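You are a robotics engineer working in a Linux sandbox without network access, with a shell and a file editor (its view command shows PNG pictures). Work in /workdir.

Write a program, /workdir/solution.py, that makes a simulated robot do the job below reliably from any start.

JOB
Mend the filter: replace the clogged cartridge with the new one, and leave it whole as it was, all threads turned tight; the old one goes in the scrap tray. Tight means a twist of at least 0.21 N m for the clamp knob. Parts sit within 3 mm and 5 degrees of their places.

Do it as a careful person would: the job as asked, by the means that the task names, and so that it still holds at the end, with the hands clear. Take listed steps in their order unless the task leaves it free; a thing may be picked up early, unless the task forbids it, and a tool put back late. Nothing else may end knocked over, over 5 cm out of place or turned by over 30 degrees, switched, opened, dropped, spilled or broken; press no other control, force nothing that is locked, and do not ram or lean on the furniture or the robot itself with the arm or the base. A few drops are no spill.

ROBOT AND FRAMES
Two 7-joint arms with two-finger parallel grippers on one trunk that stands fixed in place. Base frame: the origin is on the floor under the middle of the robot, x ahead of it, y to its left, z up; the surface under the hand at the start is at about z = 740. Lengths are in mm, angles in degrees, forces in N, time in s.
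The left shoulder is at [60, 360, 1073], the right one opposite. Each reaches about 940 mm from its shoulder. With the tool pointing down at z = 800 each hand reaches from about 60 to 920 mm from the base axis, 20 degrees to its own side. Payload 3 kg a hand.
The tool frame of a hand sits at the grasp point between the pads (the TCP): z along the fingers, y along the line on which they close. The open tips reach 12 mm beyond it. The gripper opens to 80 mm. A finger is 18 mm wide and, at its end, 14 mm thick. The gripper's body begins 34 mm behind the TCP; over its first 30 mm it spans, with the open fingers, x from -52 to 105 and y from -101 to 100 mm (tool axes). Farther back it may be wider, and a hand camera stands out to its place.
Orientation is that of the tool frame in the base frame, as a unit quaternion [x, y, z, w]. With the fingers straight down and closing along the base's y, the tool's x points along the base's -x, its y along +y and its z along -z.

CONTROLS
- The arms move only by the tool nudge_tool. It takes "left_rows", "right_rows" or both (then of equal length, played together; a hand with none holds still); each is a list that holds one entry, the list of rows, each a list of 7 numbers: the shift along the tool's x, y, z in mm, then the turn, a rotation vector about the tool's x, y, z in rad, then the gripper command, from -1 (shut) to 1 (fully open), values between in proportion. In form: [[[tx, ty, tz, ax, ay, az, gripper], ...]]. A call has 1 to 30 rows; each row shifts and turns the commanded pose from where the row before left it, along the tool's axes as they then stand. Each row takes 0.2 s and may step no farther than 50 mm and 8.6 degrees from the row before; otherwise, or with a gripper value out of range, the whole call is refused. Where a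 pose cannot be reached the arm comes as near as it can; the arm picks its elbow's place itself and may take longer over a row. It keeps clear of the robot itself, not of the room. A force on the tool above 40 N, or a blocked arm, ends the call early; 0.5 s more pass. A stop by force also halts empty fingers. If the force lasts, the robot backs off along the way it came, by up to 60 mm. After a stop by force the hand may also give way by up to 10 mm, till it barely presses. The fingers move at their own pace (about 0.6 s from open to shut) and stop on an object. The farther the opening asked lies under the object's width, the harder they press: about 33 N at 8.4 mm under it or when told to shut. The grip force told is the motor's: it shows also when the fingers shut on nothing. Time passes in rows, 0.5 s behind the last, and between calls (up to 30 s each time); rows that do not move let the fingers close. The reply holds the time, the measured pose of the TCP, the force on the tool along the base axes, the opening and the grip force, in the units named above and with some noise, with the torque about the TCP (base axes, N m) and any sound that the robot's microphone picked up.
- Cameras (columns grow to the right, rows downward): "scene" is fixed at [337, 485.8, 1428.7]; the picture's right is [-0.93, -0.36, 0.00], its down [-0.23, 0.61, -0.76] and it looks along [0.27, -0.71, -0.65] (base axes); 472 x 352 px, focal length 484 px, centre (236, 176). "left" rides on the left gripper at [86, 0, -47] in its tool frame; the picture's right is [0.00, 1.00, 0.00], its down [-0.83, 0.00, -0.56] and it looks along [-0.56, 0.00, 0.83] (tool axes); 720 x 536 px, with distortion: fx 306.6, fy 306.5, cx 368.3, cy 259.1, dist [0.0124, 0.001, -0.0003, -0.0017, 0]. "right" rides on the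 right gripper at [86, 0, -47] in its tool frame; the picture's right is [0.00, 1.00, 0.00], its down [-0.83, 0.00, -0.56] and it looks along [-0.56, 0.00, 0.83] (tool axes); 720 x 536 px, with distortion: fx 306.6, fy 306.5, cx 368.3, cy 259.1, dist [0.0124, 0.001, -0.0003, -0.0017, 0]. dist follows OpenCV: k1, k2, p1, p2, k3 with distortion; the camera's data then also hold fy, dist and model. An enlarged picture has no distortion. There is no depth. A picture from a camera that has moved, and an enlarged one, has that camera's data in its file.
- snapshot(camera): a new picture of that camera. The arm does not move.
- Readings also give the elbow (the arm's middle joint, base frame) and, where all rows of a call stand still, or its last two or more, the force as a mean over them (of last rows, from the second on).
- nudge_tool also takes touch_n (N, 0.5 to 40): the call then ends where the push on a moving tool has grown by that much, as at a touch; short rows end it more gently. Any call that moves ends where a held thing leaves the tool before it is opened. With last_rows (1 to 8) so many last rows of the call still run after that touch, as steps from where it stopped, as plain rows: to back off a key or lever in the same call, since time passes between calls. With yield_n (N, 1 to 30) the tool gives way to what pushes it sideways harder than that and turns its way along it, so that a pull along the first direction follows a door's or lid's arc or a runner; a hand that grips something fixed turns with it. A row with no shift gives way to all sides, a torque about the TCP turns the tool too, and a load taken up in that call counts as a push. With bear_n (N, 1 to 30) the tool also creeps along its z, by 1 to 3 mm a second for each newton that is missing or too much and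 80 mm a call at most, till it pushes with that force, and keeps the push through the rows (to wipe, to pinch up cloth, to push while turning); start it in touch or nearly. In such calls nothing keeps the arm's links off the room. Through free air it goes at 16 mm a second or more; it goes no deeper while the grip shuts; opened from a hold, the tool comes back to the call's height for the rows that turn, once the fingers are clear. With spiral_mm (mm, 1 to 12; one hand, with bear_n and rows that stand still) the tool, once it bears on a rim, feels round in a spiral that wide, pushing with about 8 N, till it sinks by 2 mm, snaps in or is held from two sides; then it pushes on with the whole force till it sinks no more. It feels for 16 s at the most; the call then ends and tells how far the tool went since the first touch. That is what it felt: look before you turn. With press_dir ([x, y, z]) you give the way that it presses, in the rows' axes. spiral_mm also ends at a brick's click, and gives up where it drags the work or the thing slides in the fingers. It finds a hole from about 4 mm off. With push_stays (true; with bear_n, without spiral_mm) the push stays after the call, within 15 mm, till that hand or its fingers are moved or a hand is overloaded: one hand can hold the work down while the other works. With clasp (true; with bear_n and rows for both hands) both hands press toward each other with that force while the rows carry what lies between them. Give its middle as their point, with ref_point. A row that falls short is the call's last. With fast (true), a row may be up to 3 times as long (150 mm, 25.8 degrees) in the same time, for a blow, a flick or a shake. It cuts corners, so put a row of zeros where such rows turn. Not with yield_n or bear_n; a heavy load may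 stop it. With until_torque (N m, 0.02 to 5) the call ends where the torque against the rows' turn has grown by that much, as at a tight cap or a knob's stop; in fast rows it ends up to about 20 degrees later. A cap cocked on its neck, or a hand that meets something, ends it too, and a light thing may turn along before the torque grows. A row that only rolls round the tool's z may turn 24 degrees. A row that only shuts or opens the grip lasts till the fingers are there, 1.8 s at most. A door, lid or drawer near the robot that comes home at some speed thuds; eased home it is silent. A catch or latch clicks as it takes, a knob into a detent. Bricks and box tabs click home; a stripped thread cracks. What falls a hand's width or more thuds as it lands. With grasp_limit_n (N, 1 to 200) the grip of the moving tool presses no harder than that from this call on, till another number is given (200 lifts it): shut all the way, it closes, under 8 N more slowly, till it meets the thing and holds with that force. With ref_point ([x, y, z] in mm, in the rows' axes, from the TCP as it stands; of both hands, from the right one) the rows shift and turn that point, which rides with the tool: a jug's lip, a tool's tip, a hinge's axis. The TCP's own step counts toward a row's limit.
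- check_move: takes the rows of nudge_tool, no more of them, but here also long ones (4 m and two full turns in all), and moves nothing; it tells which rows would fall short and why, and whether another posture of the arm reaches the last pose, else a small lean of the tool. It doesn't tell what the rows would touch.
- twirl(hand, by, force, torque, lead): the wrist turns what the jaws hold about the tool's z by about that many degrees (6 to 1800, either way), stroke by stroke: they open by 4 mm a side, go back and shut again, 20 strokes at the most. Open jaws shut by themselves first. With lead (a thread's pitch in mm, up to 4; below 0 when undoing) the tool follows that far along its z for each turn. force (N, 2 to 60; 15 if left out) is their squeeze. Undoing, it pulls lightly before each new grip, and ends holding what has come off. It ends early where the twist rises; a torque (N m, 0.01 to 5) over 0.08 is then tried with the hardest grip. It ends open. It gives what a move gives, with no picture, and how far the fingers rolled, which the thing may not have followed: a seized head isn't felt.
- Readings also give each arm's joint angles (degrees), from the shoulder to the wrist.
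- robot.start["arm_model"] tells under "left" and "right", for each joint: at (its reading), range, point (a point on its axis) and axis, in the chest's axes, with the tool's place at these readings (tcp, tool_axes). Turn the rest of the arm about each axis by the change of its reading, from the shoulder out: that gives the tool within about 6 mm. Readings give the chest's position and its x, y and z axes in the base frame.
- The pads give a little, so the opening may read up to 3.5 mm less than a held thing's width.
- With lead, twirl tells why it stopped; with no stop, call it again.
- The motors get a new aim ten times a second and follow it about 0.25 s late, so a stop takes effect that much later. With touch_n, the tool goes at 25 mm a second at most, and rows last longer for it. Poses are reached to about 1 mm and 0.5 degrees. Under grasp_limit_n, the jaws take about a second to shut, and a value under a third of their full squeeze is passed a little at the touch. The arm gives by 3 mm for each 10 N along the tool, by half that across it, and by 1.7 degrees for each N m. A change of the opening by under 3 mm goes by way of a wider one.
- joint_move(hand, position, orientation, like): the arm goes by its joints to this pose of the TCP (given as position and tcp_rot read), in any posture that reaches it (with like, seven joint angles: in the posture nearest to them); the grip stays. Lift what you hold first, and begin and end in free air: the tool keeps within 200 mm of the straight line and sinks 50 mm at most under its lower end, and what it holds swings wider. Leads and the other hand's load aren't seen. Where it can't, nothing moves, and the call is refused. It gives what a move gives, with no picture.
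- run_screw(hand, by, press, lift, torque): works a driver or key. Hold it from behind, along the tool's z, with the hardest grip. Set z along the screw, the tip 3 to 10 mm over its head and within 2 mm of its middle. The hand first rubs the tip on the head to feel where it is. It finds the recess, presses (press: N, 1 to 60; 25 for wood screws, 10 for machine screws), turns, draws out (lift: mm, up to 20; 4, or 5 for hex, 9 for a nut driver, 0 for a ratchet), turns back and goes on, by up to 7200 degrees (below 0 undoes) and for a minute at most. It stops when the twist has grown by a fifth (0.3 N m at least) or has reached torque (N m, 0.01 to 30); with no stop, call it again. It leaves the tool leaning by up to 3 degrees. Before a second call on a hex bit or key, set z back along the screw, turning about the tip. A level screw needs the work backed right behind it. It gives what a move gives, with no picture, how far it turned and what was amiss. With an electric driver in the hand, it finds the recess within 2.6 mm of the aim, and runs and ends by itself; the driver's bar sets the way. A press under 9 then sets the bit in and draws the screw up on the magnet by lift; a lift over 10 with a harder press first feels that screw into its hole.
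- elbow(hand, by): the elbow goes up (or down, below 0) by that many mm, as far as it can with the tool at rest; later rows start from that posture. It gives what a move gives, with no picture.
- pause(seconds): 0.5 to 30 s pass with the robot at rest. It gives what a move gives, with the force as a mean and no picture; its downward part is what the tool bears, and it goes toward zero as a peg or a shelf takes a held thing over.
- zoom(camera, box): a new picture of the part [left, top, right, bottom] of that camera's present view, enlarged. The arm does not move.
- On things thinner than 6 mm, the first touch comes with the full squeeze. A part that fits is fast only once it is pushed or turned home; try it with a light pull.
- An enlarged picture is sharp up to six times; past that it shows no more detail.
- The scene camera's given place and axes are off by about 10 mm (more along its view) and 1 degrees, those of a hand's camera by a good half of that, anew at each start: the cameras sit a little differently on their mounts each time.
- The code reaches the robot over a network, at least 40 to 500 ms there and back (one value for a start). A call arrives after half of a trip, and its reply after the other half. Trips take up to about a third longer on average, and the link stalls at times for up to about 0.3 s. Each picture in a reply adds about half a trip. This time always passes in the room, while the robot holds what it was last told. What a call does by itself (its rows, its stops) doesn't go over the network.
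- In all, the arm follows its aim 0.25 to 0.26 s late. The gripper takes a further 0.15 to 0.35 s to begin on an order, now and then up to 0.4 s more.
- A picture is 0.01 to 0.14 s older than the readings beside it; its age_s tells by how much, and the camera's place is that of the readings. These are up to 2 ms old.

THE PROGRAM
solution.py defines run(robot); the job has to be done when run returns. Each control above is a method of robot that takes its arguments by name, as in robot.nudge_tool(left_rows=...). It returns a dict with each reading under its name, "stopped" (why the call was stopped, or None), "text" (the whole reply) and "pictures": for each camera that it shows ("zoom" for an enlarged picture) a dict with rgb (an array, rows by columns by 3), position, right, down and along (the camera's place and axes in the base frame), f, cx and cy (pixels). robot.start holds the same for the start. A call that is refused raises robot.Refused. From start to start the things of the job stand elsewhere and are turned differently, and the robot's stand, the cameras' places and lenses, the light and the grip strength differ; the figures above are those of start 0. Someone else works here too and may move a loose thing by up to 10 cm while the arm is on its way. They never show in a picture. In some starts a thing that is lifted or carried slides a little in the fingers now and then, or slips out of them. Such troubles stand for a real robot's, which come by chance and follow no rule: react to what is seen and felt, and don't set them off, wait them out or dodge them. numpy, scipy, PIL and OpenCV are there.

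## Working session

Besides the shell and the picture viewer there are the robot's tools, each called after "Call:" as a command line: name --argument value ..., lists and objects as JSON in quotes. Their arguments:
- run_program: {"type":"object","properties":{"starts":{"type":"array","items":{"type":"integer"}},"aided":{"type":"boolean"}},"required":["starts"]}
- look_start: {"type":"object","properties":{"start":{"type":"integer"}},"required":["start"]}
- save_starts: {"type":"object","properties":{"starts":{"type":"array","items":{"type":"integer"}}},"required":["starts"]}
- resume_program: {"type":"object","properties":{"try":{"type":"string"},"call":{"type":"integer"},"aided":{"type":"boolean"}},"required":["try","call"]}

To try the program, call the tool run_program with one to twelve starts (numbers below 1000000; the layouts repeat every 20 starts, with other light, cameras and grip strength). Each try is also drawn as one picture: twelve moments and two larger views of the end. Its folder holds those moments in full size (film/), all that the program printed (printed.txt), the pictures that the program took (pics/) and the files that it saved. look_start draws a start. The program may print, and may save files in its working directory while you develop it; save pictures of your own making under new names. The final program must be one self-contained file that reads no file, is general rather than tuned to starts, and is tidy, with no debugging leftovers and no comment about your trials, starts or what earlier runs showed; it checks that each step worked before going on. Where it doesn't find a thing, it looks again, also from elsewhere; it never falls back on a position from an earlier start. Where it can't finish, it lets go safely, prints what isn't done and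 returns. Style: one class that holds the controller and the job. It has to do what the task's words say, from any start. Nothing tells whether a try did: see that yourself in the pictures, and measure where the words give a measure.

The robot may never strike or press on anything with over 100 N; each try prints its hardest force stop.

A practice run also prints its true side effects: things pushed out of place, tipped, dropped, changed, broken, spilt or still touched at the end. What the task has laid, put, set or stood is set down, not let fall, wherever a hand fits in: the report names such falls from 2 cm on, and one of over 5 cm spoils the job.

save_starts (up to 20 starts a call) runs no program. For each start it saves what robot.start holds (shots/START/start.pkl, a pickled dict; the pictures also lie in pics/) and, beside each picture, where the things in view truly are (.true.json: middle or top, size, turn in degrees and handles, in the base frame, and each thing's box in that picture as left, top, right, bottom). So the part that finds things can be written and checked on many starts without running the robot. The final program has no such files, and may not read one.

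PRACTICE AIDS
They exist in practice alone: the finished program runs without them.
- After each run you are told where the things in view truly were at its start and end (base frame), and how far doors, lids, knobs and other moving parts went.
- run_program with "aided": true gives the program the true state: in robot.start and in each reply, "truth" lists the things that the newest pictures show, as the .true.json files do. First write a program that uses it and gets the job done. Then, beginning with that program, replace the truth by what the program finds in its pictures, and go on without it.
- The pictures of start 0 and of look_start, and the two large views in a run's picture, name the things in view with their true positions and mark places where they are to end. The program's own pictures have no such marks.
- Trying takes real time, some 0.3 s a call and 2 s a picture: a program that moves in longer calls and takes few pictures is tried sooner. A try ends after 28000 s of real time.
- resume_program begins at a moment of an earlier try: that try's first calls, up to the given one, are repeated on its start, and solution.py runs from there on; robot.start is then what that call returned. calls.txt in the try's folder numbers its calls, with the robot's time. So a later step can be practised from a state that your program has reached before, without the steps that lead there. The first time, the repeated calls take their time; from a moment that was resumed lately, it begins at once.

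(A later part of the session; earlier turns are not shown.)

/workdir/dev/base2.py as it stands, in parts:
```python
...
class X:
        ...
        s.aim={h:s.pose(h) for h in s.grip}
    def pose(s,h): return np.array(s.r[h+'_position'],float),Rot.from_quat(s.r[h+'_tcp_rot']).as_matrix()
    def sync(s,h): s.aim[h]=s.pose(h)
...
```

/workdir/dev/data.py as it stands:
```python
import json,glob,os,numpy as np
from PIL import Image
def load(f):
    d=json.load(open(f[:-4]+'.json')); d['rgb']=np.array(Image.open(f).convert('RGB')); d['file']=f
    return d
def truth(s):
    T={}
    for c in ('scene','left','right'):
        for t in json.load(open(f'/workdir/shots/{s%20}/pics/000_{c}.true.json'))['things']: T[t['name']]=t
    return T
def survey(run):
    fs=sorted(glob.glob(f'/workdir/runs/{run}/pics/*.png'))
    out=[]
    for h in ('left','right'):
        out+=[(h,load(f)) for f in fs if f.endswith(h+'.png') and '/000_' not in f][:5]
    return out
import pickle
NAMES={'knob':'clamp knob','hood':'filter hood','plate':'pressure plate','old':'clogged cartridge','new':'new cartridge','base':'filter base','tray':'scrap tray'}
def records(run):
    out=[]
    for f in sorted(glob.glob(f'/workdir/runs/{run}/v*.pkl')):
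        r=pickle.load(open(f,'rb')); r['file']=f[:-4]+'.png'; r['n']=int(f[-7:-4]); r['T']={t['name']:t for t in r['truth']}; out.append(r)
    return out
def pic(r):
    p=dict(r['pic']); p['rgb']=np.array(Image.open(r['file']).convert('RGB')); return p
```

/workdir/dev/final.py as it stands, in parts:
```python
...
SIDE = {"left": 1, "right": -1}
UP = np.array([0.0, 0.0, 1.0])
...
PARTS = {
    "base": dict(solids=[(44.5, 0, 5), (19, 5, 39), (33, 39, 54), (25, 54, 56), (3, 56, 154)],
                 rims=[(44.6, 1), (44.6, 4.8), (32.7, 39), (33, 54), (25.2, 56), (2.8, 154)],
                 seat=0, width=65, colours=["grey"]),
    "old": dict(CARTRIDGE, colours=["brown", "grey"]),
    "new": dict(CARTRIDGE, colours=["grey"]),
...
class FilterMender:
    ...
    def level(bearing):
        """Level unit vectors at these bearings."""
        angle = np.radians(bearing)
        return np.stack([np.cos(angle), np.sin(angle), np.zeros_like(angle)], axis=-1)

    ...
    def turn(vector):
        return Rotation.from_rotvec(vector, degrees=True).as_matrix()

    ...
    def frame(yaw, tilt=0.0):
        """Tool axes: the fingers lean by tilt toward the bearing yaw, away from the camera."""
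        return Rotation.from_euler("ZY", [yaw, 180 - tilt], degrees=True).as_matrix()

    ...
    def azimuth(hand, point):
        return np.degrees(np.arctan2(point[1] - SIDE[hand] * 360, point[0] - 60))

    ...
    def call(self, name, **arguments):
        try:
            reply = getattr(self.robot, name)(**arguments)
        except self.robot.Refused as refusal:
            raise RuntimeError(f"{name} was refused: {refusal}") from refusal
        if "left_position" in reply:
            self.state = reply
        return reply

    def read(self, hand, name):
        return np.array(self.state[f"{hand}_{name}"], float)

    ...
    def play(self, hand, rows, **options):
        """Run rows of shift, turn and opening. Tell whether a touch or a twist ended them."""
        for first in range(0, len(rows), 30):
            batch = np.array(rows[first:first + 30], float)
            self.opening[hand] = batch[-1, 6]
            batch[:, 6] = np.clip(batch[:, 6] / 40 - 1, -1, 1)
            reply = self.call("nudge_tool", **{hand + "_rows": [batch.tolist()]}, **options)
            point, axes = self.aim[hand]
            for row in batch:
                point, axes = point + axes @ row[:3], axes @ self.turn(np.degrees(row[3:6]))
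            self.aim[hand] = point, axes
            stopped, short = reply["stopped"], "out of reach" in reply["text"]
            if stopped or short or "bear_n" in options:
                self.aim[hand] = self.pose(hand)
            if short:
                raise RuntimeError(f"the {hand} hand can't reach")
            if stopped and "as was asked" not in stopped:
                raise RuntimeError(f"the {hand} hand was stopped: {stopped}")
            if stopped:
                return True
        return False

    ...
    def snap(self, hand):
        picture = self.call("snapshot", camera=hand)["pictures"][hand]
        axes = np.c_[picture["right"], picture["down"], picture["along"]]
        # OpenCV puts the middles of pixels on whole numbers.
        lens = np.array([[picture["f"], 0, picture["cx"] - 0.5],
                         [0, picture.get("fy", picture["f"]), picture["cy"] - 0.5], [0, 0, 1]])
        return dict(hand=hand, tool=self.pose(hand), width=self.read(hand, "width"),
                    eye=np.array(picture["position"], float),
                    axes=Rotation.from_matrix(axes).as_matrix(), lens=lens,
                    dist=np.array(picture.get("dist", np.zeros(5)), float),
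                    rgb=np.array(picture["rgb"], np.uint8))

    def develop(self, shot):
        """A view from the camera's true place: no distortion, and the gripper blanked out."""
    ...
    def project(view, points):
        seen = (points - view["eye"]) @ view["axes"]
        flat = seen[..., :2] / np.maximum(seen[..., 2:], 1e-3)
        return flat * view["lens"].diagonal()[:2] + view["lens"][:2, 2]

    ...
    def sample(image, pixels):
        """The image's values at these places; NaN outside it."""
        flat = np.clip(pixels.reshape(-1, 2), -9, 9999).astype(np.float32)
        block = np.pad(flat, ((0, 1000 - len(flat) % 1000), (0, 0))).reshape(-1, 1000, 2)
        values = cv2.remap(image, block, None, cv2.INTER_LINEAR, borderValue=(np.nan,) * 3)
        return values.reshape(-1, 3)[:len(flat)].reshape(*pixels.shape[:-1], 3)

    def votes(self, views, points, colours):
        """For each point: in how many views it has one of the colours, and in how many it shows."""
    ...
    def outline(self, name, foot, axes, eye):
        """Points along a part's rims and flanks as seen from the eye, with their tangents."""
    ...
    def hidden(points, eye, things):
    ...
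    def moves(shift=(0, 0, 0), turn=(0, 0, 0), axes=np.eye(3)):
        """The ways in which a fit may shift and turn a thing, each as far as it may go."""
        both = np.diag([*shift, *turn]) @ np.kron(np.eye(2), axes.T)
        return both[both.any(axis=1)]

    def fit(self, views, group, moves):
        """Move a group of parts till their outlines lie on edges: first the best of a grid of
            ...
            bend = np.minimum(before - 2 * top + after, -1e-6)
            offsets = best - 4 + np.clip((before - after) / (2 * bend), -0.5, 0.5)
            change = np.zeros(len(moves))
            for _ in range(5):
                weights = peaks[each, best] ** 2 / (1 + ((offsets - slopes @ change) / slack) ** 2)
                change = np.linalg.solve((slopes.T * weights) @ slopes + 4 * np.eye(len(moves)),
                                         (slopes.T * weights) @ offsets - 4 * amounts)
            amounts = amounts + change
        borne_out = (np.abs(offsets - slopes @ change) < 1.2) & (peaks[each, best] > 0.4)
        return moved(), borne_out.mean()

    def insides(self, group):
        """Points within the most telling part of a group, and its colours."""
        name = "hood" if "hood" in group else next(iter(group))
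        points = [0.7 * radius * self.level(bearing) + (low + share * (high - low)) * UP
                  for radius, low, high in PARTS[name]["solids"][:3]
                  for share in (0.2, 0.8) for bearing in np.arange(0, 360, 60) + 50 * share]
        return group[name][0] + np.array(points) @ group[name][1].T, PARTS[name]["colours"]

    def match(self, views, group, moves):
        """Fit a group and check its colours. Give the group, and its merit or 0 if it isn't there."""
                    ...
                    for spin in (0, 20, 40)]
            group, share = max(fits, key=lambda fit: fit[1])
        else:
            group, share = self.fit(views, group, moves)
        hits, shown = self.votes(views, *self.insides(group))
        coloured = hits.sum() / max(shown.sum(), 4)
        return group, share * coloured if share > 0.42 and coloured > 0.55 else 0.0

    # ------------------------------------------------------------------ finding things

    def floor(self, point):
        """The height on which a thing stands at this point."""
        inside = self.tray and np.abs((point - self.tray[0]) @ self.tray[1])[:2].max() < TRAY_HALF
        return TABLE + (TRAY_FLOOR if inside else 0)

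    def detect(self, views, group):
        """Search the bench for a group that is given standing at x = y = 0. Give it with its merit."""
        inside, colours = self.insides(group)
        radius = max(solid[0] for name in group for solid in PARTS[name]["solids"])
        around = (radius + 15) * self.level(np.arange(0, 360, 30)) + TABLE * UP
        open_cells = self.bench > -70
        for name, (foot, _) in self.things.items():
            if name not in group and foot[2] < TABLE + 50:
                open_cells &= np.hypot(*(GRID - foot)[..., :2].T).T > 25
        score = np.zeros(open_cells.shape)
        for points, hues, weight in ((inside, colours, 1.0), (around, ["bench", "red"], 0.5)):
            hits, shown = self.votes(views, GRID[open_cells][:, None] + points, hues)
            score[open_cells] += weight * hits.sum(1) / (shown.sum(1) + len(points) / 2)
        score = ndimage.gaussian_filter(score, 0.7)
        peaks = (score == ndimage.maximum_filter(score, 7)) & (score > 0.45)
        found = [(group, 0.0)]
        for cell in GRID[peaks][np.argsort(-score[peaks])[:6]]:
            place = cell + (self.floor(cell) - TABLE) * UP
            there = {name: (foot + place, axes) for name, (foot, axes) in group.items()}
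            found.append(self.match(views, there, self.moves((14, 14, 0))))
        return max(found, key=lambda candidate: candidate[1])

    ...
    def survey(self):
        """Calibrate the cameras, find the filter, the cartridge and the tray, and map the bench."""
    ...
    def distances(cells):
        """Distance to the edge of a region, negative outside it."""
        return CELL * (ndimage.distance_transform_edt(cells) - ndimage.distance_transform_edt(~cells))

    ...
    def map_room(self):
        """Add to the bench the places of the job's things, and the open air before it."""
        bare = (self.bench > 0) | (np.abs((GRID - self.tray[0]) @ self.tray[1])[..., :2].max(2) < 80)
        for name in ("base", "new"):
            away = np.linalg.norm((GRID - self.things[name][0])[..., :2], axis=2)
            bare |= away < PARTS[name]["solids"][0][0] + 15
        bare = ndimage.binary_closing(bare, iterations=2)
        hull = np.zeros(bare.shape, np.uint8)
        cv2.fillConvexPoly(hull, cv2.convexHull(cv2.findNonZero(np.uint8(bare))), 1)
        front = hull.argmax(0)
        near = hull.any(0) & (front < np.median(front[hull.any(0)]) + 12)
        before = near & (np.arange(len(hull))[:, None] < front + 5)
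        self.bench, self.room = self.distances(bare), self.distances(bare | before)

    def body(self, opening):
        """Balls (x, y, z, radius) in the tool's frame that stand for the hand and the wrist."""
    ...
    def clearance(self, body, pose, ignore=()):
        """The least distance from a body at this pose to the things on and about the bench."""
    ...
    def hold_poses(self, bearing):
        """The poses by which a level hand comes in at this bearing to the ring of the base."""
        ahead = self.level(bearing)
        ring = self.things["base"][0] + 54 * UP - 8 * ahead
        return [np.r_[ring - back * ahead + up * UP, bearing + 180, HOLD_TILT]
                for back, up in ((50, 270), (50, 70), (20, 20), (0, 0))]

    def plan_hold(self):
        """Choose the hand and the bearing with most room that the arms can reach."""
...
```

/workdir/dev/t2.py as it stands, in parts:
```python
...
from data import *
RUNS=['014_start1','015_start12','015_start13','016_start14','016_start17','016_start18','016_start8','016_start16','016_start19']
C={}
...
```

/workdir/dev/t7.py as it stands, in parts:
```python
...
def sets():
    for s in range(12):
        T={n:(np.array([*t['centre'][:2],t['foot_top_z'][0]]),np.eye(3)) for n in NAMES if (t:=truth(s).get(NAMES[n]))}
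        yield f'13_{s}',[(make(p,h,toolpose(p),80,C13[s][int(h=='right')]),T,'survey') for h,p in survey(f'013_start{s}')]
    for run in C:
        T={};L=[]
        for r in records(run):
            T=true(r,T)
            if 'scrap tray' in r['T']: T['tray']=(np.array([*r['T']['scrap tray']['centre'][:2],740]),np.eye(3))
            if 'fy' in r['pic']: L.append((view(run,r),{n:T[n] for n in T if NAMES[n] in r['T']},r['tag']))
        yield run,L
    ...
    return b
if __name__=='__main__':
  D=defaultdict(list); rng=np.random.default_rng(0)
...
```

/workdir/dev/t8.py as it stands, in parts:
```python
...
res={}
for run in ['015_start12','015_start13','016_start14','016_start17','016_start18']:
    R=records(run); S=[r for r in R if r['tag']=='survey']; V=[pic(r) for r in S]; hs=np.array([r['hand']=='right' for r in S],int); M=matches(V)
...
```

```bash
cd /workdir/dev; sed -i 's/"as was asked" not in stopped/"asked" not in stopped/' final.py; cat > off.py <<'E'
import sys,time,importlib,pickle,os
from final import *
import data
from data import NAMES,records,pic,truth
np.set_printoptions(precision=1,suppress=True,linewidth=170)
def toolpose(p):
    R=np.c_[p['right'],p['down'],p['along']]; Rc=np.array([[0,-.829,-.559],[1,0,0],[0,-.559,.829]]); Rt=Rotation.from_matrix(R@Rc.T).as_matrix()
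    return np.array(p['position'])-Rt@[86,0,-47],Rt
class Fake:
    Refused=KeyError
    start=pickle.load(open('/workdir/shots/0/start.pkl','rb'))
class Off(FilterMender):
    def __init__(s,queue): super().__init__(Fake()); s.queue=list(queue); s.searched=[]
    def go_high(s,*a): pass
    def search(s,n): s.searched.append(n)
    def call(s,name,**k):
        if name=='snapshot':
            h,p,pose,w=s.queue.pop(0); s.state=dict(s.state); s.state.update({h+'_position':pose[0],h+'_tcp_rot':Rotation.from_matrix(pose[1]).as_quat(),h+'_width':w})
            return dict(pictures={h:p})
        return dict(text='')
    def view(s,r): s.queue=[(r['hand'],pic(r),r['pos'],r['width'])]; return s.develop(s.snap(r['hand']))
RUNS=[f'013_start{s}' for s in range(12)]+['015_start12','015_start13','016_start14','016_start16','016_start17','016_start18','016_start19','014_start1','016_start8']
def shots(run):
    if run.startswith('013'): return [(h,p,toolpose(p),80) for h,p in data.survey(run)]
    return [(r['hand'],pic(r),r['pos'],r['width']) for r in records(run) if r['tag']=='survey']
def surveyed(run,fresh=False):
    f=f'/tmp/sv_{run}.pkl'; m=Off([])
    if fresh or not os.path.exists(f):
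        m=Off(shots(run)); m.survey(); pickle.dump({k:v for k,v in m.__dict__.items() if k not in('robot','state')},open(f,'wb'))
    m.__dict__.update(pickle.load(open(f,'rb'))); return m
def px(p): return tuple(int(v) for v in((700-p[1])*0.4,(1000-p[0])*0.4))
def mapimg(m):
    im=np.zeros(m.room.shape+(3,),np.uint8); im[m.room>0]=(90,90,90); im[m.bench>0]=(200,150,100)
    im=cv2.resize(im[::-1,::-1],None,fx=2,fy=2,interpolation=cv2.INTER_NEAREST)
    for n in('base','new'): cv2.circle(im,px(m.things[n][0]),int(PARTS[n]['solids'][0][0]*.4),(255,255,255),-1)
    cv2.polylines(im,[np.array([px(m.tray[0]+m.tray[1]@[a*60,b*60,0]) for a,b in((1,1),(1,-1),(-1,-1),(-1,1))])],True,(0,0,255),2)
    return im
if __name__=='__main__':
    ims=[]
    for run in RUNS[:20]:
        t=time.time(); m=surveyed(run,'f' in sys.argv); s=int(run.split('start')[1]); T=truth(s)
        for r in (records(run)[:10] if not run.startswith('013') else []): T.update(r['T'])
        e=[(m.things[n][0] if n!='tray' else m.tray[0])[:2]-T[NAMES[n]]['centre'][:2] if NAMES[n] in T else None for n in('base','new','tray')]
        m.aim={h:(np.array([420,400*SIDE[h],1150.]),m.frame(0)) for h in SIDE}
        h,b=m.plan_hold(); body=np.vstack([m.body(80),[(88,0,-207,68)]]); P=m.hold_poses(b); c=min(m.clearance(body,p,['base',*m.stack]) for p in P[1:])
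        print(run,*e,m.searched,m.things['base'][0][:2],h,round(b),round(abs(b-m.azimuth(h,m.things['base'][0]))),'clear',round(c),round(time.time()-t,1))
        im=mapimg(m)
        for q in body: cv2.circle(im,px(P[-1][:3]+m.frame(*P[-1][3:])@q[:3]),int(q[3]*.4),(0,255,0),1)
        cv2.putText(im,run,(5,20),0,0.6,(0,255,255),1); ims.append(im[30:-10,40:-40])
    cv2.imwrite('m.png',np.vstack([np.hstack(ims[i:i+4]) for i in range(0,20,4)]))
E
time python3 off.py f
```

```text
013_start0 [0.1 0.1] [-0.4 -0.4] [-0.  5.] [] [636.1 -98.9] right 89 65 clear -2 7.1
013_start1 [0.9 0.5] [1.1 0.8] [-0.   2.5] [] [556.9   2.5] left -61 25 clear 19 6.2
013_start2 [ 0.2 -0.6] [ 0.2 -0.2] [-0.  0.] [] [584.2 179.4] left -59 40 clear 16 6.9
013_start3 [ 0.5 -1.2] [ 0.5 -1.2] [-0.  -2.5] [] [609.5  13.8] left -77 45 clear 26 6.2
013_start4 [ 0.2 -0.2] [-0.1  0.3] [-0.  -2.5] [] [597.2 -64.2] left -98 60 clear 39 5.7
013_start5 [-0. -1.] [-0.5 -0.3] [-0.   2.5] [] [ 484. -109.] left -98 50 clear 16 6.5
013_start6 [ 0.5 -0.8] [ 0.9 -0.8] [-0.  -2.5] [] [606.5  55.2] left -69 40 clear 16 5.6
013_start7 [ 0.5 -0.6] [-0.  -0.8] [-0.  0.] [] [543.5  63.4] left -82 50 clear 21 6.5
013_start8 [-0.7  1.5] [-0.5 -0.1] [-0.  0.] [] [611.3 287.5] right 110 60 clear 28 6.5
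013_start9 [0.4 0.4] [ 0.5 -0.1] [0. 5.] [] [623.4 -96.6] left -74 35 clear 10 7.1
013_start10 [-0.4  0.6] [-0.1 -0.3] [-0.   2.5] [] [553.6  55.6] right 115 75 clear 14 6.5
013_start11 [ 0.1 -0. ] [-0.9  0.2] [0.  2.5] [] [626.1  21. ] right 94 60 clear -2 6.2
015_start12 [0.6 0.2] [0.5 0.1] [-0.  0.] [] [537.6  73.2] left -61 30 clear 21 5.8
015_start13 [-0.6  0. ] [-1.  -0.1] [0. 0.] [] [553.4 -66. ] right 86 55 clear -3 6.3
016_start14 [0.5 0.2] [-0.4  0.5] [0. 0.] [] [621.5  43.2] right 91 55 clear 0 8.0
016_start16 [0.2 0.3] [-0.1 -0.6] [0.1 0.4] [] [544.2 151.3] right 72 25 clear 3 6.6
016_start17 [0.1 1.5] [0.  0.8] [-0.  0.] [] [642.1 131.5] right 75 35 clear 0 6.8
016_start18 [-0.3  0.8] [0.2 0.3] [0.  2.5] [] [615.7 -92.2] left -74 35 clear 17 5.9
016_start19 [-0.4 -0.2] [-0.7 -0.2] [-0.3 -0.6] [] [539.6  45.8] right 100 60 clear -2 7.1
014_start1 [0.8 0.6] [1.  0.9] [-0.   2.5] [] [556.8   2.6] left -61 25 clear 19 7.5
real	2m11.879s
user	3m6.687s
sys	0m6.785s
```

View /workdir/dev/m.png

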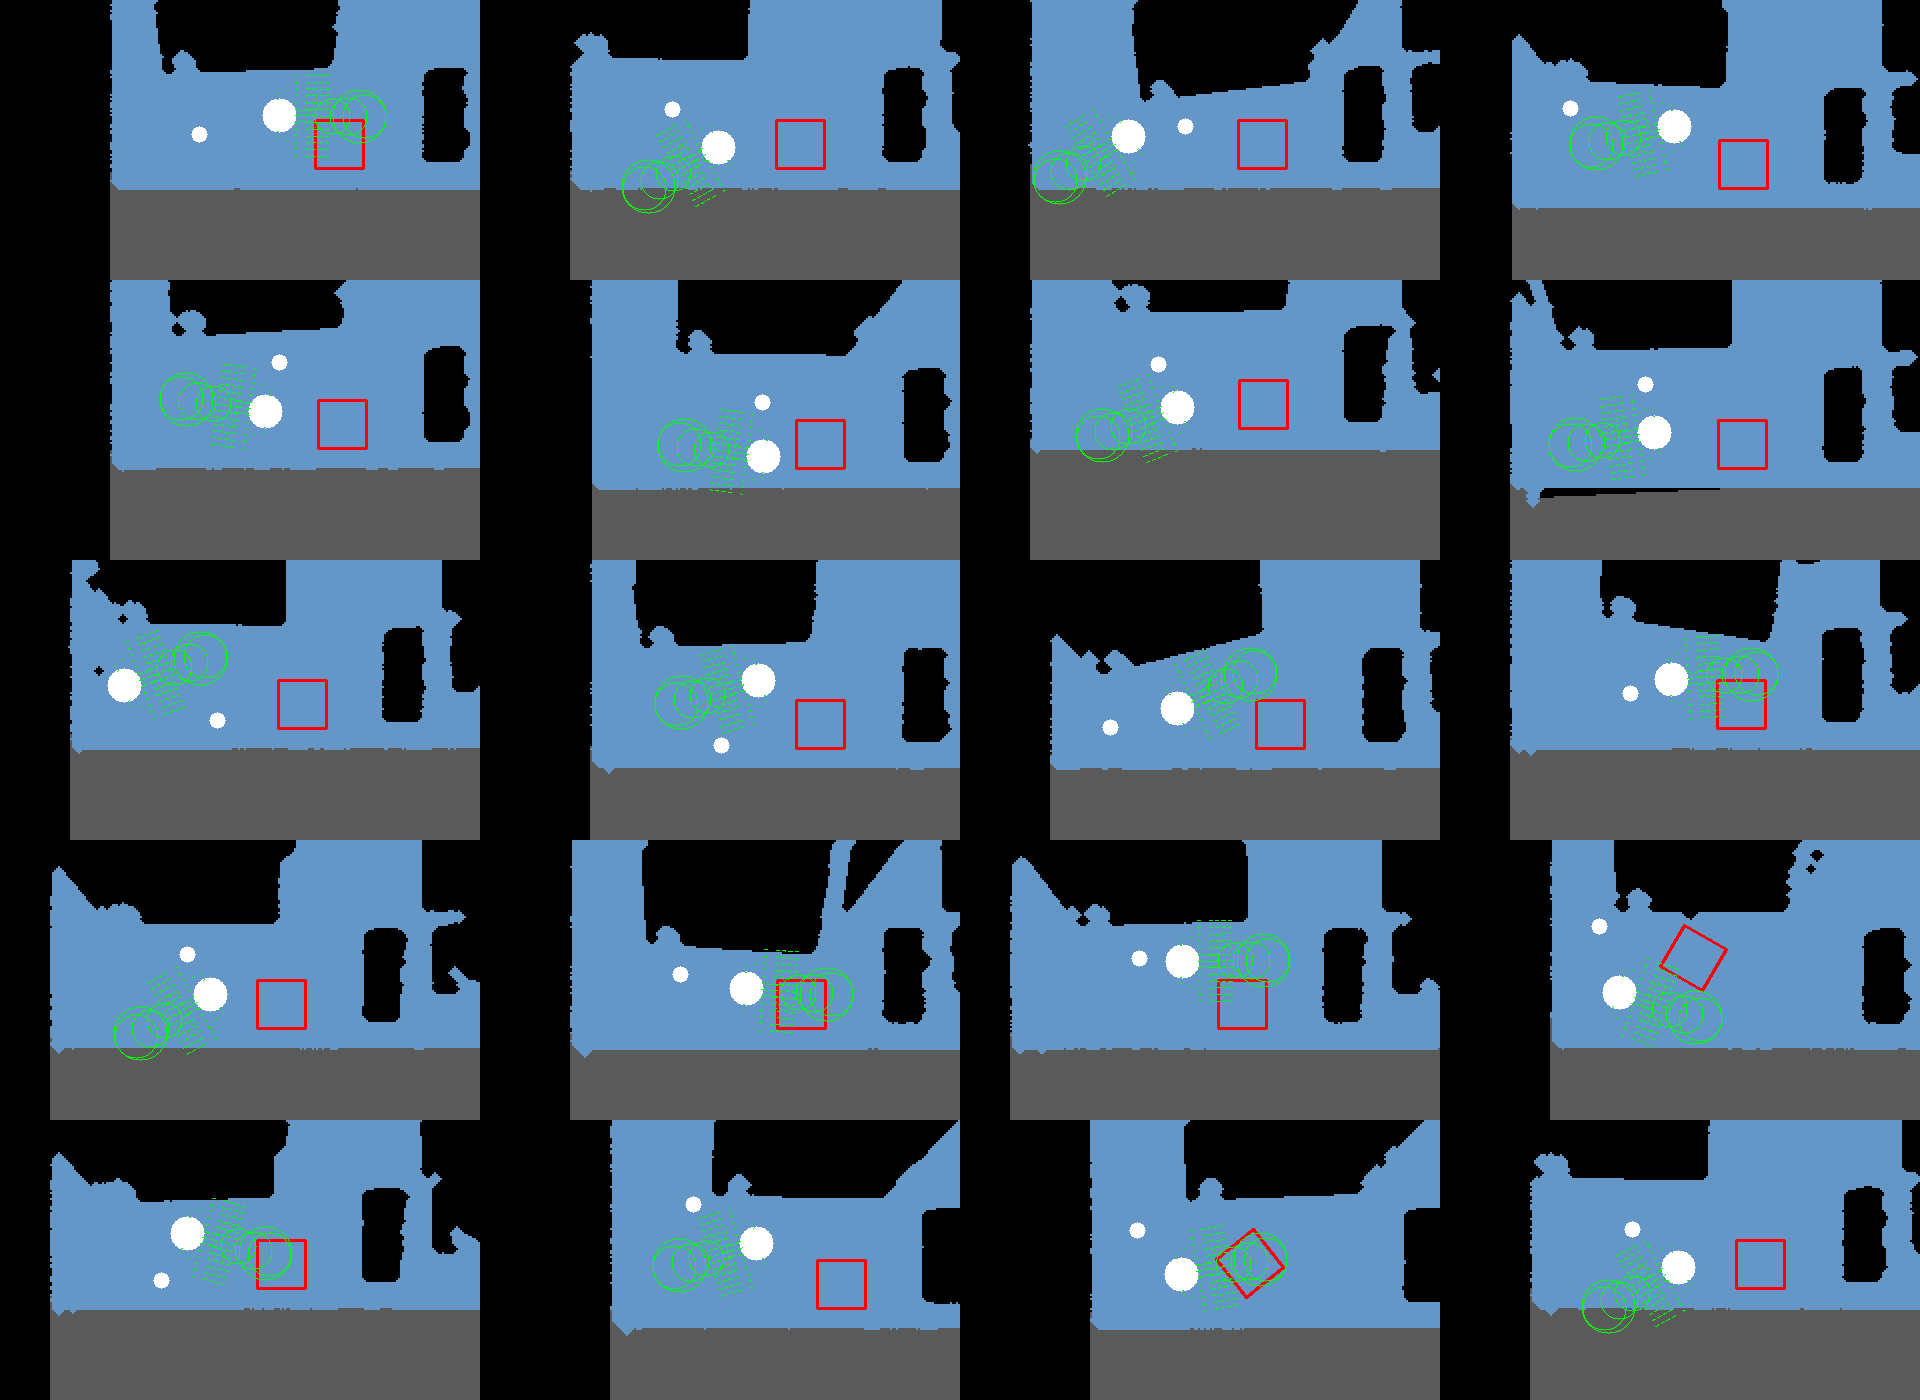

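```bash
cd /workdir/dev; cat > off2.py <<'E'
from off import *
from collections import defaultdict
S=defaultdict(list); I=np.eye(3)
for run in sys.argv[1:]:
    m=surveyed(run); T={}
    for r in records(run):
        for n in PARTS:
            t=r['T'].get(NAMES[n])
            if t: T[n]=(np.array([*t['centre'][:2],t['foot_top_z'][0]]),I)
        if 'fy' not in r['pic'] or r['n']%2 or any(t.get('tilt',0)>3 for t in r['T'].values() if t['name'] in NAMES.values()): continue
        v=m.view(r); m.stack=list(r['stack']); m.held=None
        for n in m.stack:
            if n!='knob': T[n]=(T['base'][0]+PARTS[n]['seat']*UP,I)
        for n in PARTS:
            if n not in T: continue
            m.things=dict(T); ontable=T[n][0][2]<746
            names=['base',*m.stack] if n=='base' else [n]
            if ontable:
                P=m.insides({k:T[k] for k in names})[0]; vis=(np.isfinite(m.sample(v['rgb'],m.project(v,P))[:,0])&~m.hidden(P,v['eye'],{k:T[k] for k in T if k not in names})).mean()
                g,a=m.match([v],{k:(T[k][0]+[4,-5,0],I) for k in names},m.moves((10,10,0))); ea=np.linalg.norm(g[n][0]-T[n][0])
                g,f=m.match([v],{k:(T[k][0]+[-22,20,0],I) for k in names},m.moves((10,10,0))); ef=np.linalg.norm(g[n][0]-T[n][0])
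                if f and ef>4: print('NEARFALSE',run,r['n'],n,round(f,2),round(ef))
            g,b=m.detect([v],{k:(T[k][0]-T[n][0]+740*UP,I) for k in names}); eb=np.linalg.norm(g[n][0]-T[n][0])
            if ontable and vis>0.9:
                S[n].append((a,ea,b,eb))
                if not a or ea>3 or not b or eb>3: print('MISS',run,r['n'],r['tag'],n,round(a,2),round(ea,1),round(b,2),round(eb,1))
            elif b and eb>6: print('FALSE',run,r['n'],r['tag'],n,round(b,2),g[n][0])
for n,e in S.items(): e=np.array(e); print(n,len(e),'merit',np.percentile(e[:,0],[5,25,50]).round(2).tolist(),'err',np.percentile(e[:,1],[50,90]))
E
(OMP_NUM_THREADS=1 python3 off2.py 016_start18 015_start12 > /tmp/a.txt 2>&1 &  OMP_NUM_THREADS=1 python3 off2.py 016_start17 016_start14 > /tmp/b.txt 2>&1; wait); cat /tmp/a.txt /tmp/b.txt | cut -c1-110 | head -90
```

```text
FALSE 016_start18 2 survey hood 0.57 [ 644.6 -107.1  740. ]
FALSE 016_start18 2 survey knob 0.55 [802.8 -49.3 740. ]
FALSE 016_start18 4 survey old 0.55 [ 497.  -715.4  740. ]
FALSE 016_start18 4 survey hood 0.74 [ 628.5 -195.2  740. ]
FALSE 016_start18 4 survey knob 0.63 [ 670.1 -459.   740. ]
FALSE 016_start18 6 survey old 0.73 [ 707.5 -624.9  740. ]
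FALSE 016_start18 6 survey hood 0.7 [647.2 -76.9 740. ]
FALSE 016_start18 6 survey knob 0.6 [ 548.9 -675.4  740. ]
FALSE 016_start18 8 survey old 0.42 [ 637.9 -518.5  740. ]
FALSE 016_start18 8 survey new 0.42 [ 637.9 -518.5  740. ]
FALSE 016_start18 8 survey hood 0.66 [650.6 -88.2 740. ]
FALSE 016_start18 10 survey hood 0.71 [591.4 -76.8 740. ]
FALSE 016_start18 10 survey knob 0.95 [552.5 -25.3 740. ]
MISS 016_start18 12 knob on new 0.0 0.5 0.0 717.1
FALSE 016_start18 12 knob on hood 0.68 [ 652.7 -101.8  740. ]
FALSE 016_start18 12 knob on knob 0.44 [ 759.2 -112.6  740. ]
FALSE 016_start18 14 knob off hood 0.5 [ 584.7 -111.8  740. ]
FALSE 016_start18 16 over knob knob 0.47 [617.1 -72.4 740. ]
FALSE 016_start18 18 find hood hood 0.57 [ 654.9 -106.2  740. ]
MISS 016_start18 20 held hood base 0.0 0.5 0.0 623.0
FALSE 016_start18 20 held hood old 0.44 [595.9 -76.9 740. ]
FALSE 016_start18 22 left hood plate 0.56 [ 789.9 -332.1  740. ]
MISS 016_start18 24 near plate base 0.54 0.6 0.0 623.0
FALSE 016_start18 24 near plate old 0.37 [755.8  -8.1 740. ]
FALSE 016_start18 24 near plate plate 0.49 [730.6 -69.8 740. ]
FALSE 016_start18 28 find plate old 0.62 [782.6   3.3 740. ]
FALSE 016_start18 28 find plate new 0.62 [782.6   3.3 740. ]
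FALSE 016_start18 28 find plate hood 0.41 [646.6 102.4 740. ]
FALSE 016_start18 30 held plate old 0.55 [ 679.4 -117.9  740. ]
FALSE 016_start18 30 held plate new 0.36 [592.1 -81.1 740. ]
MISS 016_start18 34 near old base 0.5 0.4 0.0 622.0
MISS 016_start18 36 over old base 0.42 4.2 0.41 4.0
FALSE 016_start18 36 over old old 0.34 [ 543.8 -307.5  744. ]
FALSE 016_start18 38 find new knob 0.58 [741.9  77.7 740. ]
MISS 016_start18 40 held new base 0.72 0.7 0.91 275.0
FALSE 016_start18 40 held new new 0.57 [814.5  55.3 740. ]
FALSE 016_start18 40 held new knob 0.37 [794.6 -71.6 740. ]
FALSE 016_start18 44 mounted new knob 0.71 [831.2 -27.8 740. ]
FALSE 016_start18 46 near plate base 0.61 [627.1 -96.4 740. ]
FALSE 016_start18 50 down plate old 0.44 [750.3 -10.6 740. ]
FALSE 016_start18 50 down plate new 0.33 [750.3 -10.6 740. ]
FALSE 016_start18 50 down plate plate 0.44 [902.9 -49.2 740. ]
FALSE 016_start18 54 held hood new 0.52 [ 681.2 -667.8  740. ]
FALSE 016_start18 54 held hood plate 0.57 [ 674.9 -221.5  740. ]
FALSE 016_start18 62 held hood new 0.51 [ 654.9 -131.9  740. ]
FALSE 016_start18 62 held hood plate 0.52 [ 765.6 -242.   740. ]
FALSE 016_start18 62 held hood knob 0.5 [635.2 -84.1 740. ]
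FALSE 016_start18 66 mounted hood hood 0.43 [ 662.4 -105.2  740. ]
FALSE 016_start18 66 mounted hood knob 0.68 [831.3 -28.  740. ]
FALSE 016_start18 68 find knob new 0.53 [651.1  42.8 740. ]
FALSE 016_start18 70 held knob knob 0.47 [618.9 -47.8 740. ]
FALSE 016_start18 74 start new 0.36 [ 567.9 -654.8  740. ]
FALSE 016_start18 74 start hood 0.65 [ 639.4 -147.3  740. ]
FALSE 016_start18 74 start knob 0.5 [ 562.  -686.2  740. ]
FALSE 016_start18 76 seated hood 0.72 [560.1 -85.6 740. ]
FALSE 016_start18 76 seated knob 0.32 [ 634.6 -112.5  740. ]
FALSE 015_start12 2 survey hood 0.51 [536.6  96.8 740. ]
FALSE 015_start12 2 survey knob 0.42 [393.8 395.5 740. ]
FALSE 015_start12 4 survey old 0.45 [ 493.3 -624.3  740. ]
FALSE 015_start12 4 survey plate 0.44 [ 585.3 -699.9  740. ]
FALSE 015_start12 4 survey hood 0.54 [542.2  19.9 740. ]
FALSE 015_start12 4 survey knob 0.57 [ 620.6 -486.6  740. ]
FALSE 015_start12 6 survey old 0.56 [ 739.7 -404.3  740. ]
FALSE 015_start12 6 survey hood 0.8 [569.1 116.  740. ]
FALSE 015_start12 6 survey knob 0.64 [678.6 164.4 740. ]
FALSE 015_start12 8 survey old 0.51 [ 540.5 -469.7  740. ]
FALSE 015_start12 8 survey new 0.51 [ 540.5 -469.7  740. ]
FALSE 015_start12 8 survey hood 0.57 [560.5 111.3 740. ]
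FALSE 015_start12 8 survey knob 0.43 [553.8  41.5 740. ]
FALSE 015_start12 10 survey hood 0.8 [496.2 128.6 740. ]
FALSE 015_start12 10 survey knob 0.45 [574.   64.9 740. ]
FALSE 015_start12 12 knob on hood 0.67 [573.4  62.4 740. ]
FALSE 015_start12 12 knob on knob 0.44 [689.3  51.6 740. ]
FALSE 015_start12 14 knob off hood 0.6 [ 363.3 -550.7  740. ]
FALSE 015_start12 18 find hood hood 0.62 [574.8  59.7 740. ]
MISS 015_start12 18 find hood knob 0.78 0.8 0.9 178.7
MISS 015_start12 20 held hood base 0.0 1.7 0.0 541.9
MISS 015_start12 24 near plate base 0.53 1.5 0.0 541.9
FALSE 015_start12 24 near plate plate 0.55 [652.3  43.9 740. ]
MISS 015_start12 28 find old base 0.54 1.3 0.0 541.9
MISS 015_start12 28 find old knob 0.77 1.1 0.8 175.3
MISS 015_start12 30 held old knob 0.78 0.6 0.91 173.8
NEARFALSE 015_start12 32 new 0.3 30
MISS 015_start12 32 left old new 0.9 1.6 0.46 559.0
FALSE 015_start12 32 left old knob 0.36 [664.1 131.5 740. ]
FALSE 015_start12 34 near new old 0.42 [728.9 166.8 740. ]
MISS 015_start12 36 aim new base 0.95 1.5 0.98 124.6
NEARFALSE 015_start12 54 old 0.28 34
NEARFALSE 015_start12 54 knob 0.83 37
new 19 merit [0.74, 0.86, 0.89] err [0.8 1.1]
```

```bash
cd /workdir/dev; python3 - <<'E'
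s=open('final.py').read()
a=s.index('    def insides(self'); b=s.index('    # ------------------------------------------------------------------ finding things')
s=s[:a]+'''    def insides(self, name, foot, axes):
        """Points within a part."""
        points = [0.75 * radius * self.level(bearing) + (low + share * (high - low)) * UP
                  for radius, low, high in PARTS[name]["solids"][:3]
                  for share in (0.2, 0.8) for bearing in np.arange(0, 360, 45) + 40 * share]
        return foot + np.array(points) @ axes.T

    def match(self, views, group, moves):
        """Fit a group and check its colours. Give the group, and its merit or 0 if it isn't there."""
        if list(group) == ["knob"]:
            foot, axes = group["knob"]
            moves = np.vstack([moves, self.moves(turn=(0, 0, 12), axes=axes)])
            fits = [self.fit(views, {"knob": (foot, axes @ self.turn(spin * UP))}, moves)
                    for spin in (0, 20, 40)]
            group, share = max(fits, key=lambda fit: fit[1])
        else:
            group, share = self.fit(views, group, moves)
        hits = shown = 0
        for (name, pose), view in itertools.product(group.items(), views):
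            points, others = self.insides(name, *pose), {**self.things, **group}
            del others[name]
            points = points[~self.hidden(points, view["eye"], others)]
            more = self.votes([view], points, PARTS[name]["colours"])
            hits, shown = hits + more[0].sum(), shown + more[1].sum()
        coloured = hits / max(shown, 8)
        self.last = share, coloured, shown
        return group, share * coloured if share > 0.42 and coloured > 0.55 else 0.0

'''+s[b:]
s=s.replace('''        inside, colours = self.insides(group)
''','''        name = "hood" if "hood" in group else next(iter(group))
        inside = self.insides(name, *group[name])
        colours = PARTS[name]["colours"]
''')
s=s.replace("open_cells = self.bench > -70","open_cells = self.bench > (-70 if self.room is None else 5)")
s=s.replace('''        borne_out = (np.abs(offsets - slopes @ change) < 1.2) & (peaks[each, best] > 0.4)
''','''        borne_out = (np.abs(offsets - slopes @ change) < 1.2) & (peaks[each, best] > 0.4)
        tight = (np.abs(offsets - slopes @ change) < 0.6) & (peaks[each, best] > 0.4)
        self.stats = (tight.mean(), (peaks > 0.4).mean() * 2.4, np.percentile(np.linalg.norm(slopes[:,:2]/np.linalg.norm(moves[:2],axis=1),axis=1),80), len(slopes))
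''')
s=s.replace('''        self.bench, self.room = self.distances(bare), self.distances(bare | before)
''','''        # Narrow bays are only things with the bench's colour on them.
        self.room = self.distances(self.distances(self.distances(bare | before) > 35) > -35)
        self.bench = self.distances(bare & (self.room > 0))
''')
open('final.py','w').write(s)
t=open('off2.py').read()
t=t.replace("P=m.insides({k:T[k] for k in names})[0]","P=m.insides(n,*T[n])")
t=t.replace("            if ontable and vis>0.9:","            if b: m.match([v],g,m.moves((1,1,0))); D.append((run,r['n'],n,eb<5,ontable,*m.last,*m.stats))\n            if ontable and vis>0.9:").replace("S=defaultdict","D=[];S=defaultdict").replace("elif b and eb>6: print","elif 0: print")
t+="pickle.dump(D,open('/tmp/D_'+sys.argv[1],'wb'))\n"
open('off2.py','w').write(t)
E
rm /tmp/sv_016_start1[478].pkl /tmp/sv_015_start12.pkl
(OMP_NUM_THREADS=1 python3 off2.py 016_start18 015_start12 > /tmp/a.txt 2>&1 &  OMP_NUM_THREADS=1 python3 off2.py 016_start17 016_start14 > /tmp/b.txt 2>&1; wait); cat /tmp/a.txt /tmp/b.txt | cut -c1-110 | head -60
cat > off3.py <<'E'
import pickle,glob,numpy as np
np.set_printoptions(precision=2,suppress=True,linewidth=170)
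D=sum([pickle.load(open(f,'rb')) for f in glob.glob('/tmp/D_*')],[])
print('share col shown tight dens pxmm n')
for n in('base','new','old','plate','hood','knob'):
    a=np.array([d[5:] for d in D if d[2]==n and d[3]]); print(n,'true',len(a),np.percentile(a,10,axis=0),np.percentile(a,50,axis=0))
    F=[d for d in D if d[2]==n and not d[3]]; F.sort(key=lambda d:-d[5]*d[6]); print('  false',len(F))
    for d in F[:3]: print('    ',d[0][4:],d[1],d[4],np.array(d[5:]))
E
python3 off3.py
```

```text
MISS 016_start18 12 knob on new 0.0 0.5 0.0 717.1
MISS 016_start18 20 held hood base 0.84 0.5 0.0 623.0
MISS 016_start18 24 near plate base 0.87 0.6 0.0 623.0
MISS 016_start18 34 near old base 0.84 0.4 0.0 622.0
MISS 016_start18 36 over old base 0.43 4.2 0.54 144.5
MISS 016_start18 68 find knob base 0.47 7.8 0.0 620.9
MISS 016_start18 70 held knob base 0.55 0.3 0.0 621.8
MISS 015_start12 20 held hood base 0.86 1.7 0.0 541.9
MISS 015_start12 24 near plate base 0.85 1.5 0.0 541.9
MISS 015_start12 32 left old new 0.9 1.6 0.43 559.0
new 19 merit [0.76, 0.88, 0.9] err [0.8 1.1]
base 43 merit [0.5, 0.69, 0.76] err [1.  1.9]
knob 23 merit [0.73, 0.76, 0.79] err [0.8 1.2]
hood 18 merit [0.87, 0.9, 0.92] err [1.2 1.5]
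plate 15 merit [0.82, 0.93, 0.94] err [0.8 1.2]
old 10 merit [0.83, 0.86, 0.89] err [0.3 0.9]
NEARFALSE 016_start17 10 new 0.37 35
MISS 016_start17 20 held hood base 0.83 0.5 0.0 655.0
MISS 016_start17 22 left hood base 0.48 1.2 0.0 655.0
MISS 016_start17 24 near plate base 0.83 0.7 0.0 655.0
NEARFALSE 016_start17 50 base 0.51 15
MISS 016_start17 56 find hood base 0.51 2.1 0.0 653.9
MISS 016_start17 64 lost base 0.41 0.6 0.0 654.0
MISS 016_start17 64 lost knob 0.0 5.2 0.5 85.0
MISS 016_start17 66 lost base 0.41 0.6 0.0 654.0
MISS 016_start17 66 lost knob 0.0 6.8 0.53 83.3
MISS 016_start17 68 lost base 0.44 0.9 0.0 654.0
MISS 016_start17 68 lost knob 0.0 7.8 0.5 84.9
MISS 016_start14 20 held hood base 0.85 0.5 0.0 622.5
MISS 016_start14 22 left hood base 0.38 1.0 0.0 622.5
MISS 016_start14 24 near plate base 0.77 0.6 0.0 622.5
MISS 016_start14 34 near new base 0.4 3.8 0.0 622.5
MISS 016_start14 64 lost base 0.0 4.3 0.0 622.4
MISS 016_start14 66 lost base 0.0 2.1 0.0 622.4
MISS 016_start14 68 lost base 0.35 3.2 0.0 622.4
base 43 merit [0.36, 0.51, 0.72] err [0.9 2. ]
new 20 merit [0.83, 0.86, 0.89] err [0.9 1.6]
knob 29 merit [0.0, 0.68, 0.81] err [1.7 2.7]
hood 8 merit [0.52, 0.69, 0.84] err [1.2 1.5]
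old 8 merit [0.82, 0.87, 0.9] err [0.9 1.8]
plate 11 merit [0.79, 0.91, 0.92] err [0.6 1.1]
share col shown tight dens pxmm n
base true 79 [  0.65   0.81  22.     0.4    0.43   0.82 353.2 ] [  0.82   0.95  45.     0.54   0.48   1.61 528.  ]
  false 7
     start14 48 True [  0.86   1.     8.     0.57   0.4    1.89 112.  ]
     start18 52 True [  0.77   1.    11.     0.52   0.6    1.05 167.  ]
     start18 46 True [  0.61   1.    10.     0.42   0.36   2.08 125.  ]
new true 43 [  0.86   1.    13.     0.63   0.43   0.75 133.8 ] [  0.9    1.    16.     0.71   0.46   1.24 231.  ]
  false 35
     start18 8 True [ 0.86  1.    8.    0.71  0.59  0.69 66.  ]
     start14 70 False [  0.65   1.    16.     0.47   0.56   1.14 208.  ]
     start14 72 False [  0.65   1.    16.     0.39   0.49   0.78 234.  ]
old true 23 [  0.87   0.88  10.     0.71   0.36   0.96 119.6 ] [  0.91   1.    16.     0.77   0.4    1.52 224.  ]
  false 44
     start18 8 False [ 0.86  1.    8.    0.71  0.59  0.69 66.  ]
     start18 6 False [  0.72   1.    16.     0.41   0.52   0.68 234.  ]
     start17 6 False [  0.62   1.    15.     0.43   0.4    0.58 203.  ]
plate true 30 [  0.9    0.98  24.2    0.7    0.37   1.02 116.8 ] [  0.93   1.    32.     0.79   0.44   1.39 174.  ]
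  false 3
     start12 24 False [ 0.55  0.88  7.    0.4   0.29  1.06 55.  ]
     start14 26 False [  0.42   1.    30.     0.22   0.38   2.18 140.  ]
     start12 22 False [ 0.43  0.62  5.    0.31  0.26  0.72 70.  ]
hood true 36 [ 0.79  0.88  8.5   0.52  0.34  1.47 94.  ] [  0.91   1.    16.     0.76   0.38   2.21 219.  ]
  false 10
     start17 6 False [  0.76   0.62   5.     0.67   0.42   0.75 111.  ]
     start18 76 False [ 0.74  0.62  5.    0.61  0.36  1.52 94.  ]
     start18 4 False [  0.74   0.62   5.     0.57   0.43   0.53 133.  ]
knob true 62 [ 0.78  0.84 22.3   0.41  0.35  1.01 69.5 ] [  0.85   0.94  32.     0.65   0.41   1.61 135.  ]
  false 31
     start18 8 False [ 0.72  1.    9.    0.42  0.41  0.7  36.  ]
     start18 4 False [  0.7    1.    32.     0.41   0.59   0.33 138.  ]
     start14 8 False [ 0.7   1.   15.    0.32  0.56  0.68 79.  ]
```

```bash
cd /workdir/dev; python3 - <<'E'
s=open('final.py').read()
s=s.replace('''        name = "hood" if "hood" in group else next(iter(group))
        inside = self.insides(name, *group[name])
        colours = PARTS[name]["colours"]
''','''        names = ["hood"] if "hood" in group else group
        inside = np.vstack([self.insides(name, *group[name]) for name in names])
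        colours = {colour for name in names for colour in PARTS[name]["colours"]}
''')
open('final.py','w').write(s)
E
cat >> off.py <<'E'
def draw(m,v,group,size=380):
    im=np.nan_to_num(v['rgb']); im=np.clip(im*110/np.median(im[im>0]),0,255).astype(np.uint8)[...,::-1]
    S=3; im=cv2.resize(im,None,fx=S,fy=S,interpolation=cv2.INTER_CUBIC); U=[]
    for n in group:
        P,T=m.outline(n,*group[n],v['eye']); P=P[~m.hidden(P,v['eye'],{**m.things,**group})]; uv=(m.project(v,P)+0.5)*S-0.5; U.append(uv)
        for q in np.clip(uv,-99,9999): cv2.circle(im,tuple(np.rint(q).astype(int).tolist()),2,(0,255,0),-1)
    U=np.clip(np.vstack(U),0,im.shape[1::-1]); c=(U.min(0)+U.max(0))/2; s=int((U.max(0)-U.min(0)).max()*1.2+20)
    return cv2.resize(cv2.getRectSubPix(im,(s,s),tuple(map(float,np.clip(c,0,np.array(im.shape[1::-1])-1)))),(size,size),interpolation=cv2.INTER_AREA)
def sheet(ims,cols=4,out='m.png'):
    ims=ims+[ims[0]*0]*(-len(ims)%cols); cv2.imwrite(out,np.vstack([np.hstack(ims[i:i+cols]) for i in range(0,len(ims),cols)]))
E
cat > off4.py <<'E'
from off import *
I=np.eye(3); ims=[]
for run,ks in(('016_start14',(22,34,64)),('016_start17',(22,50,56,64)),('016_start18',(36,))):
    m=surveyed(run); T={}
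    for r in records(run):
        for n in PARTS:
            t=r['T'].get(NAMES[n])
            if t: T[n]=(np.array([*t['centre'][:2],t['foot_top_z'][0]]),I)
        if r['n'] in ks:
            for n in r['stack']: T[n]=(T['base'][0]+PARTS[n]['seat']*UP,I)
            m.things=T; v=m.view(r); g,a=m.match([v],{k:(T[k][0]+[4,-5,0],I) for k in['base',*r['stack']]},m.moves((10,10,0))); print(run,r['n'],r['hand'],np.round(m.last,2).tolist(),g['base'][0]-T['base'][0]); ims.append(draw(m,v,g))
sheet(ims)
E
python3 off4.py
```

```text
016_start14 22 left [0.55, 0.7, 57.0] [ 0.9 -0.4  0. ]
016_start14 34 left [0.51, 0.78, 45.0] [ 1.4 -3.5  0. ]
016_start14 64 right [0.39, 0.78, 36.0] [ 4.  -1.8  0. ]
016_start17 22 left [0.67, 0.73, 62.0] [0.8 0.9 0. ]
016_start17 50 left [0.48, 1.0, 12.0] [ 7.3 -7.9  0. ]
016_start17 56 left [0.67, 0.77, 65.0] [1.3 1.7 0. ]
016_start17 64 right [0.46, 0.9, 29.0] [ 0.3 -0.6  0. ]
016_start18 36 right [0.56, 0.77, 48.0] [2.9 3.  0. ]
```

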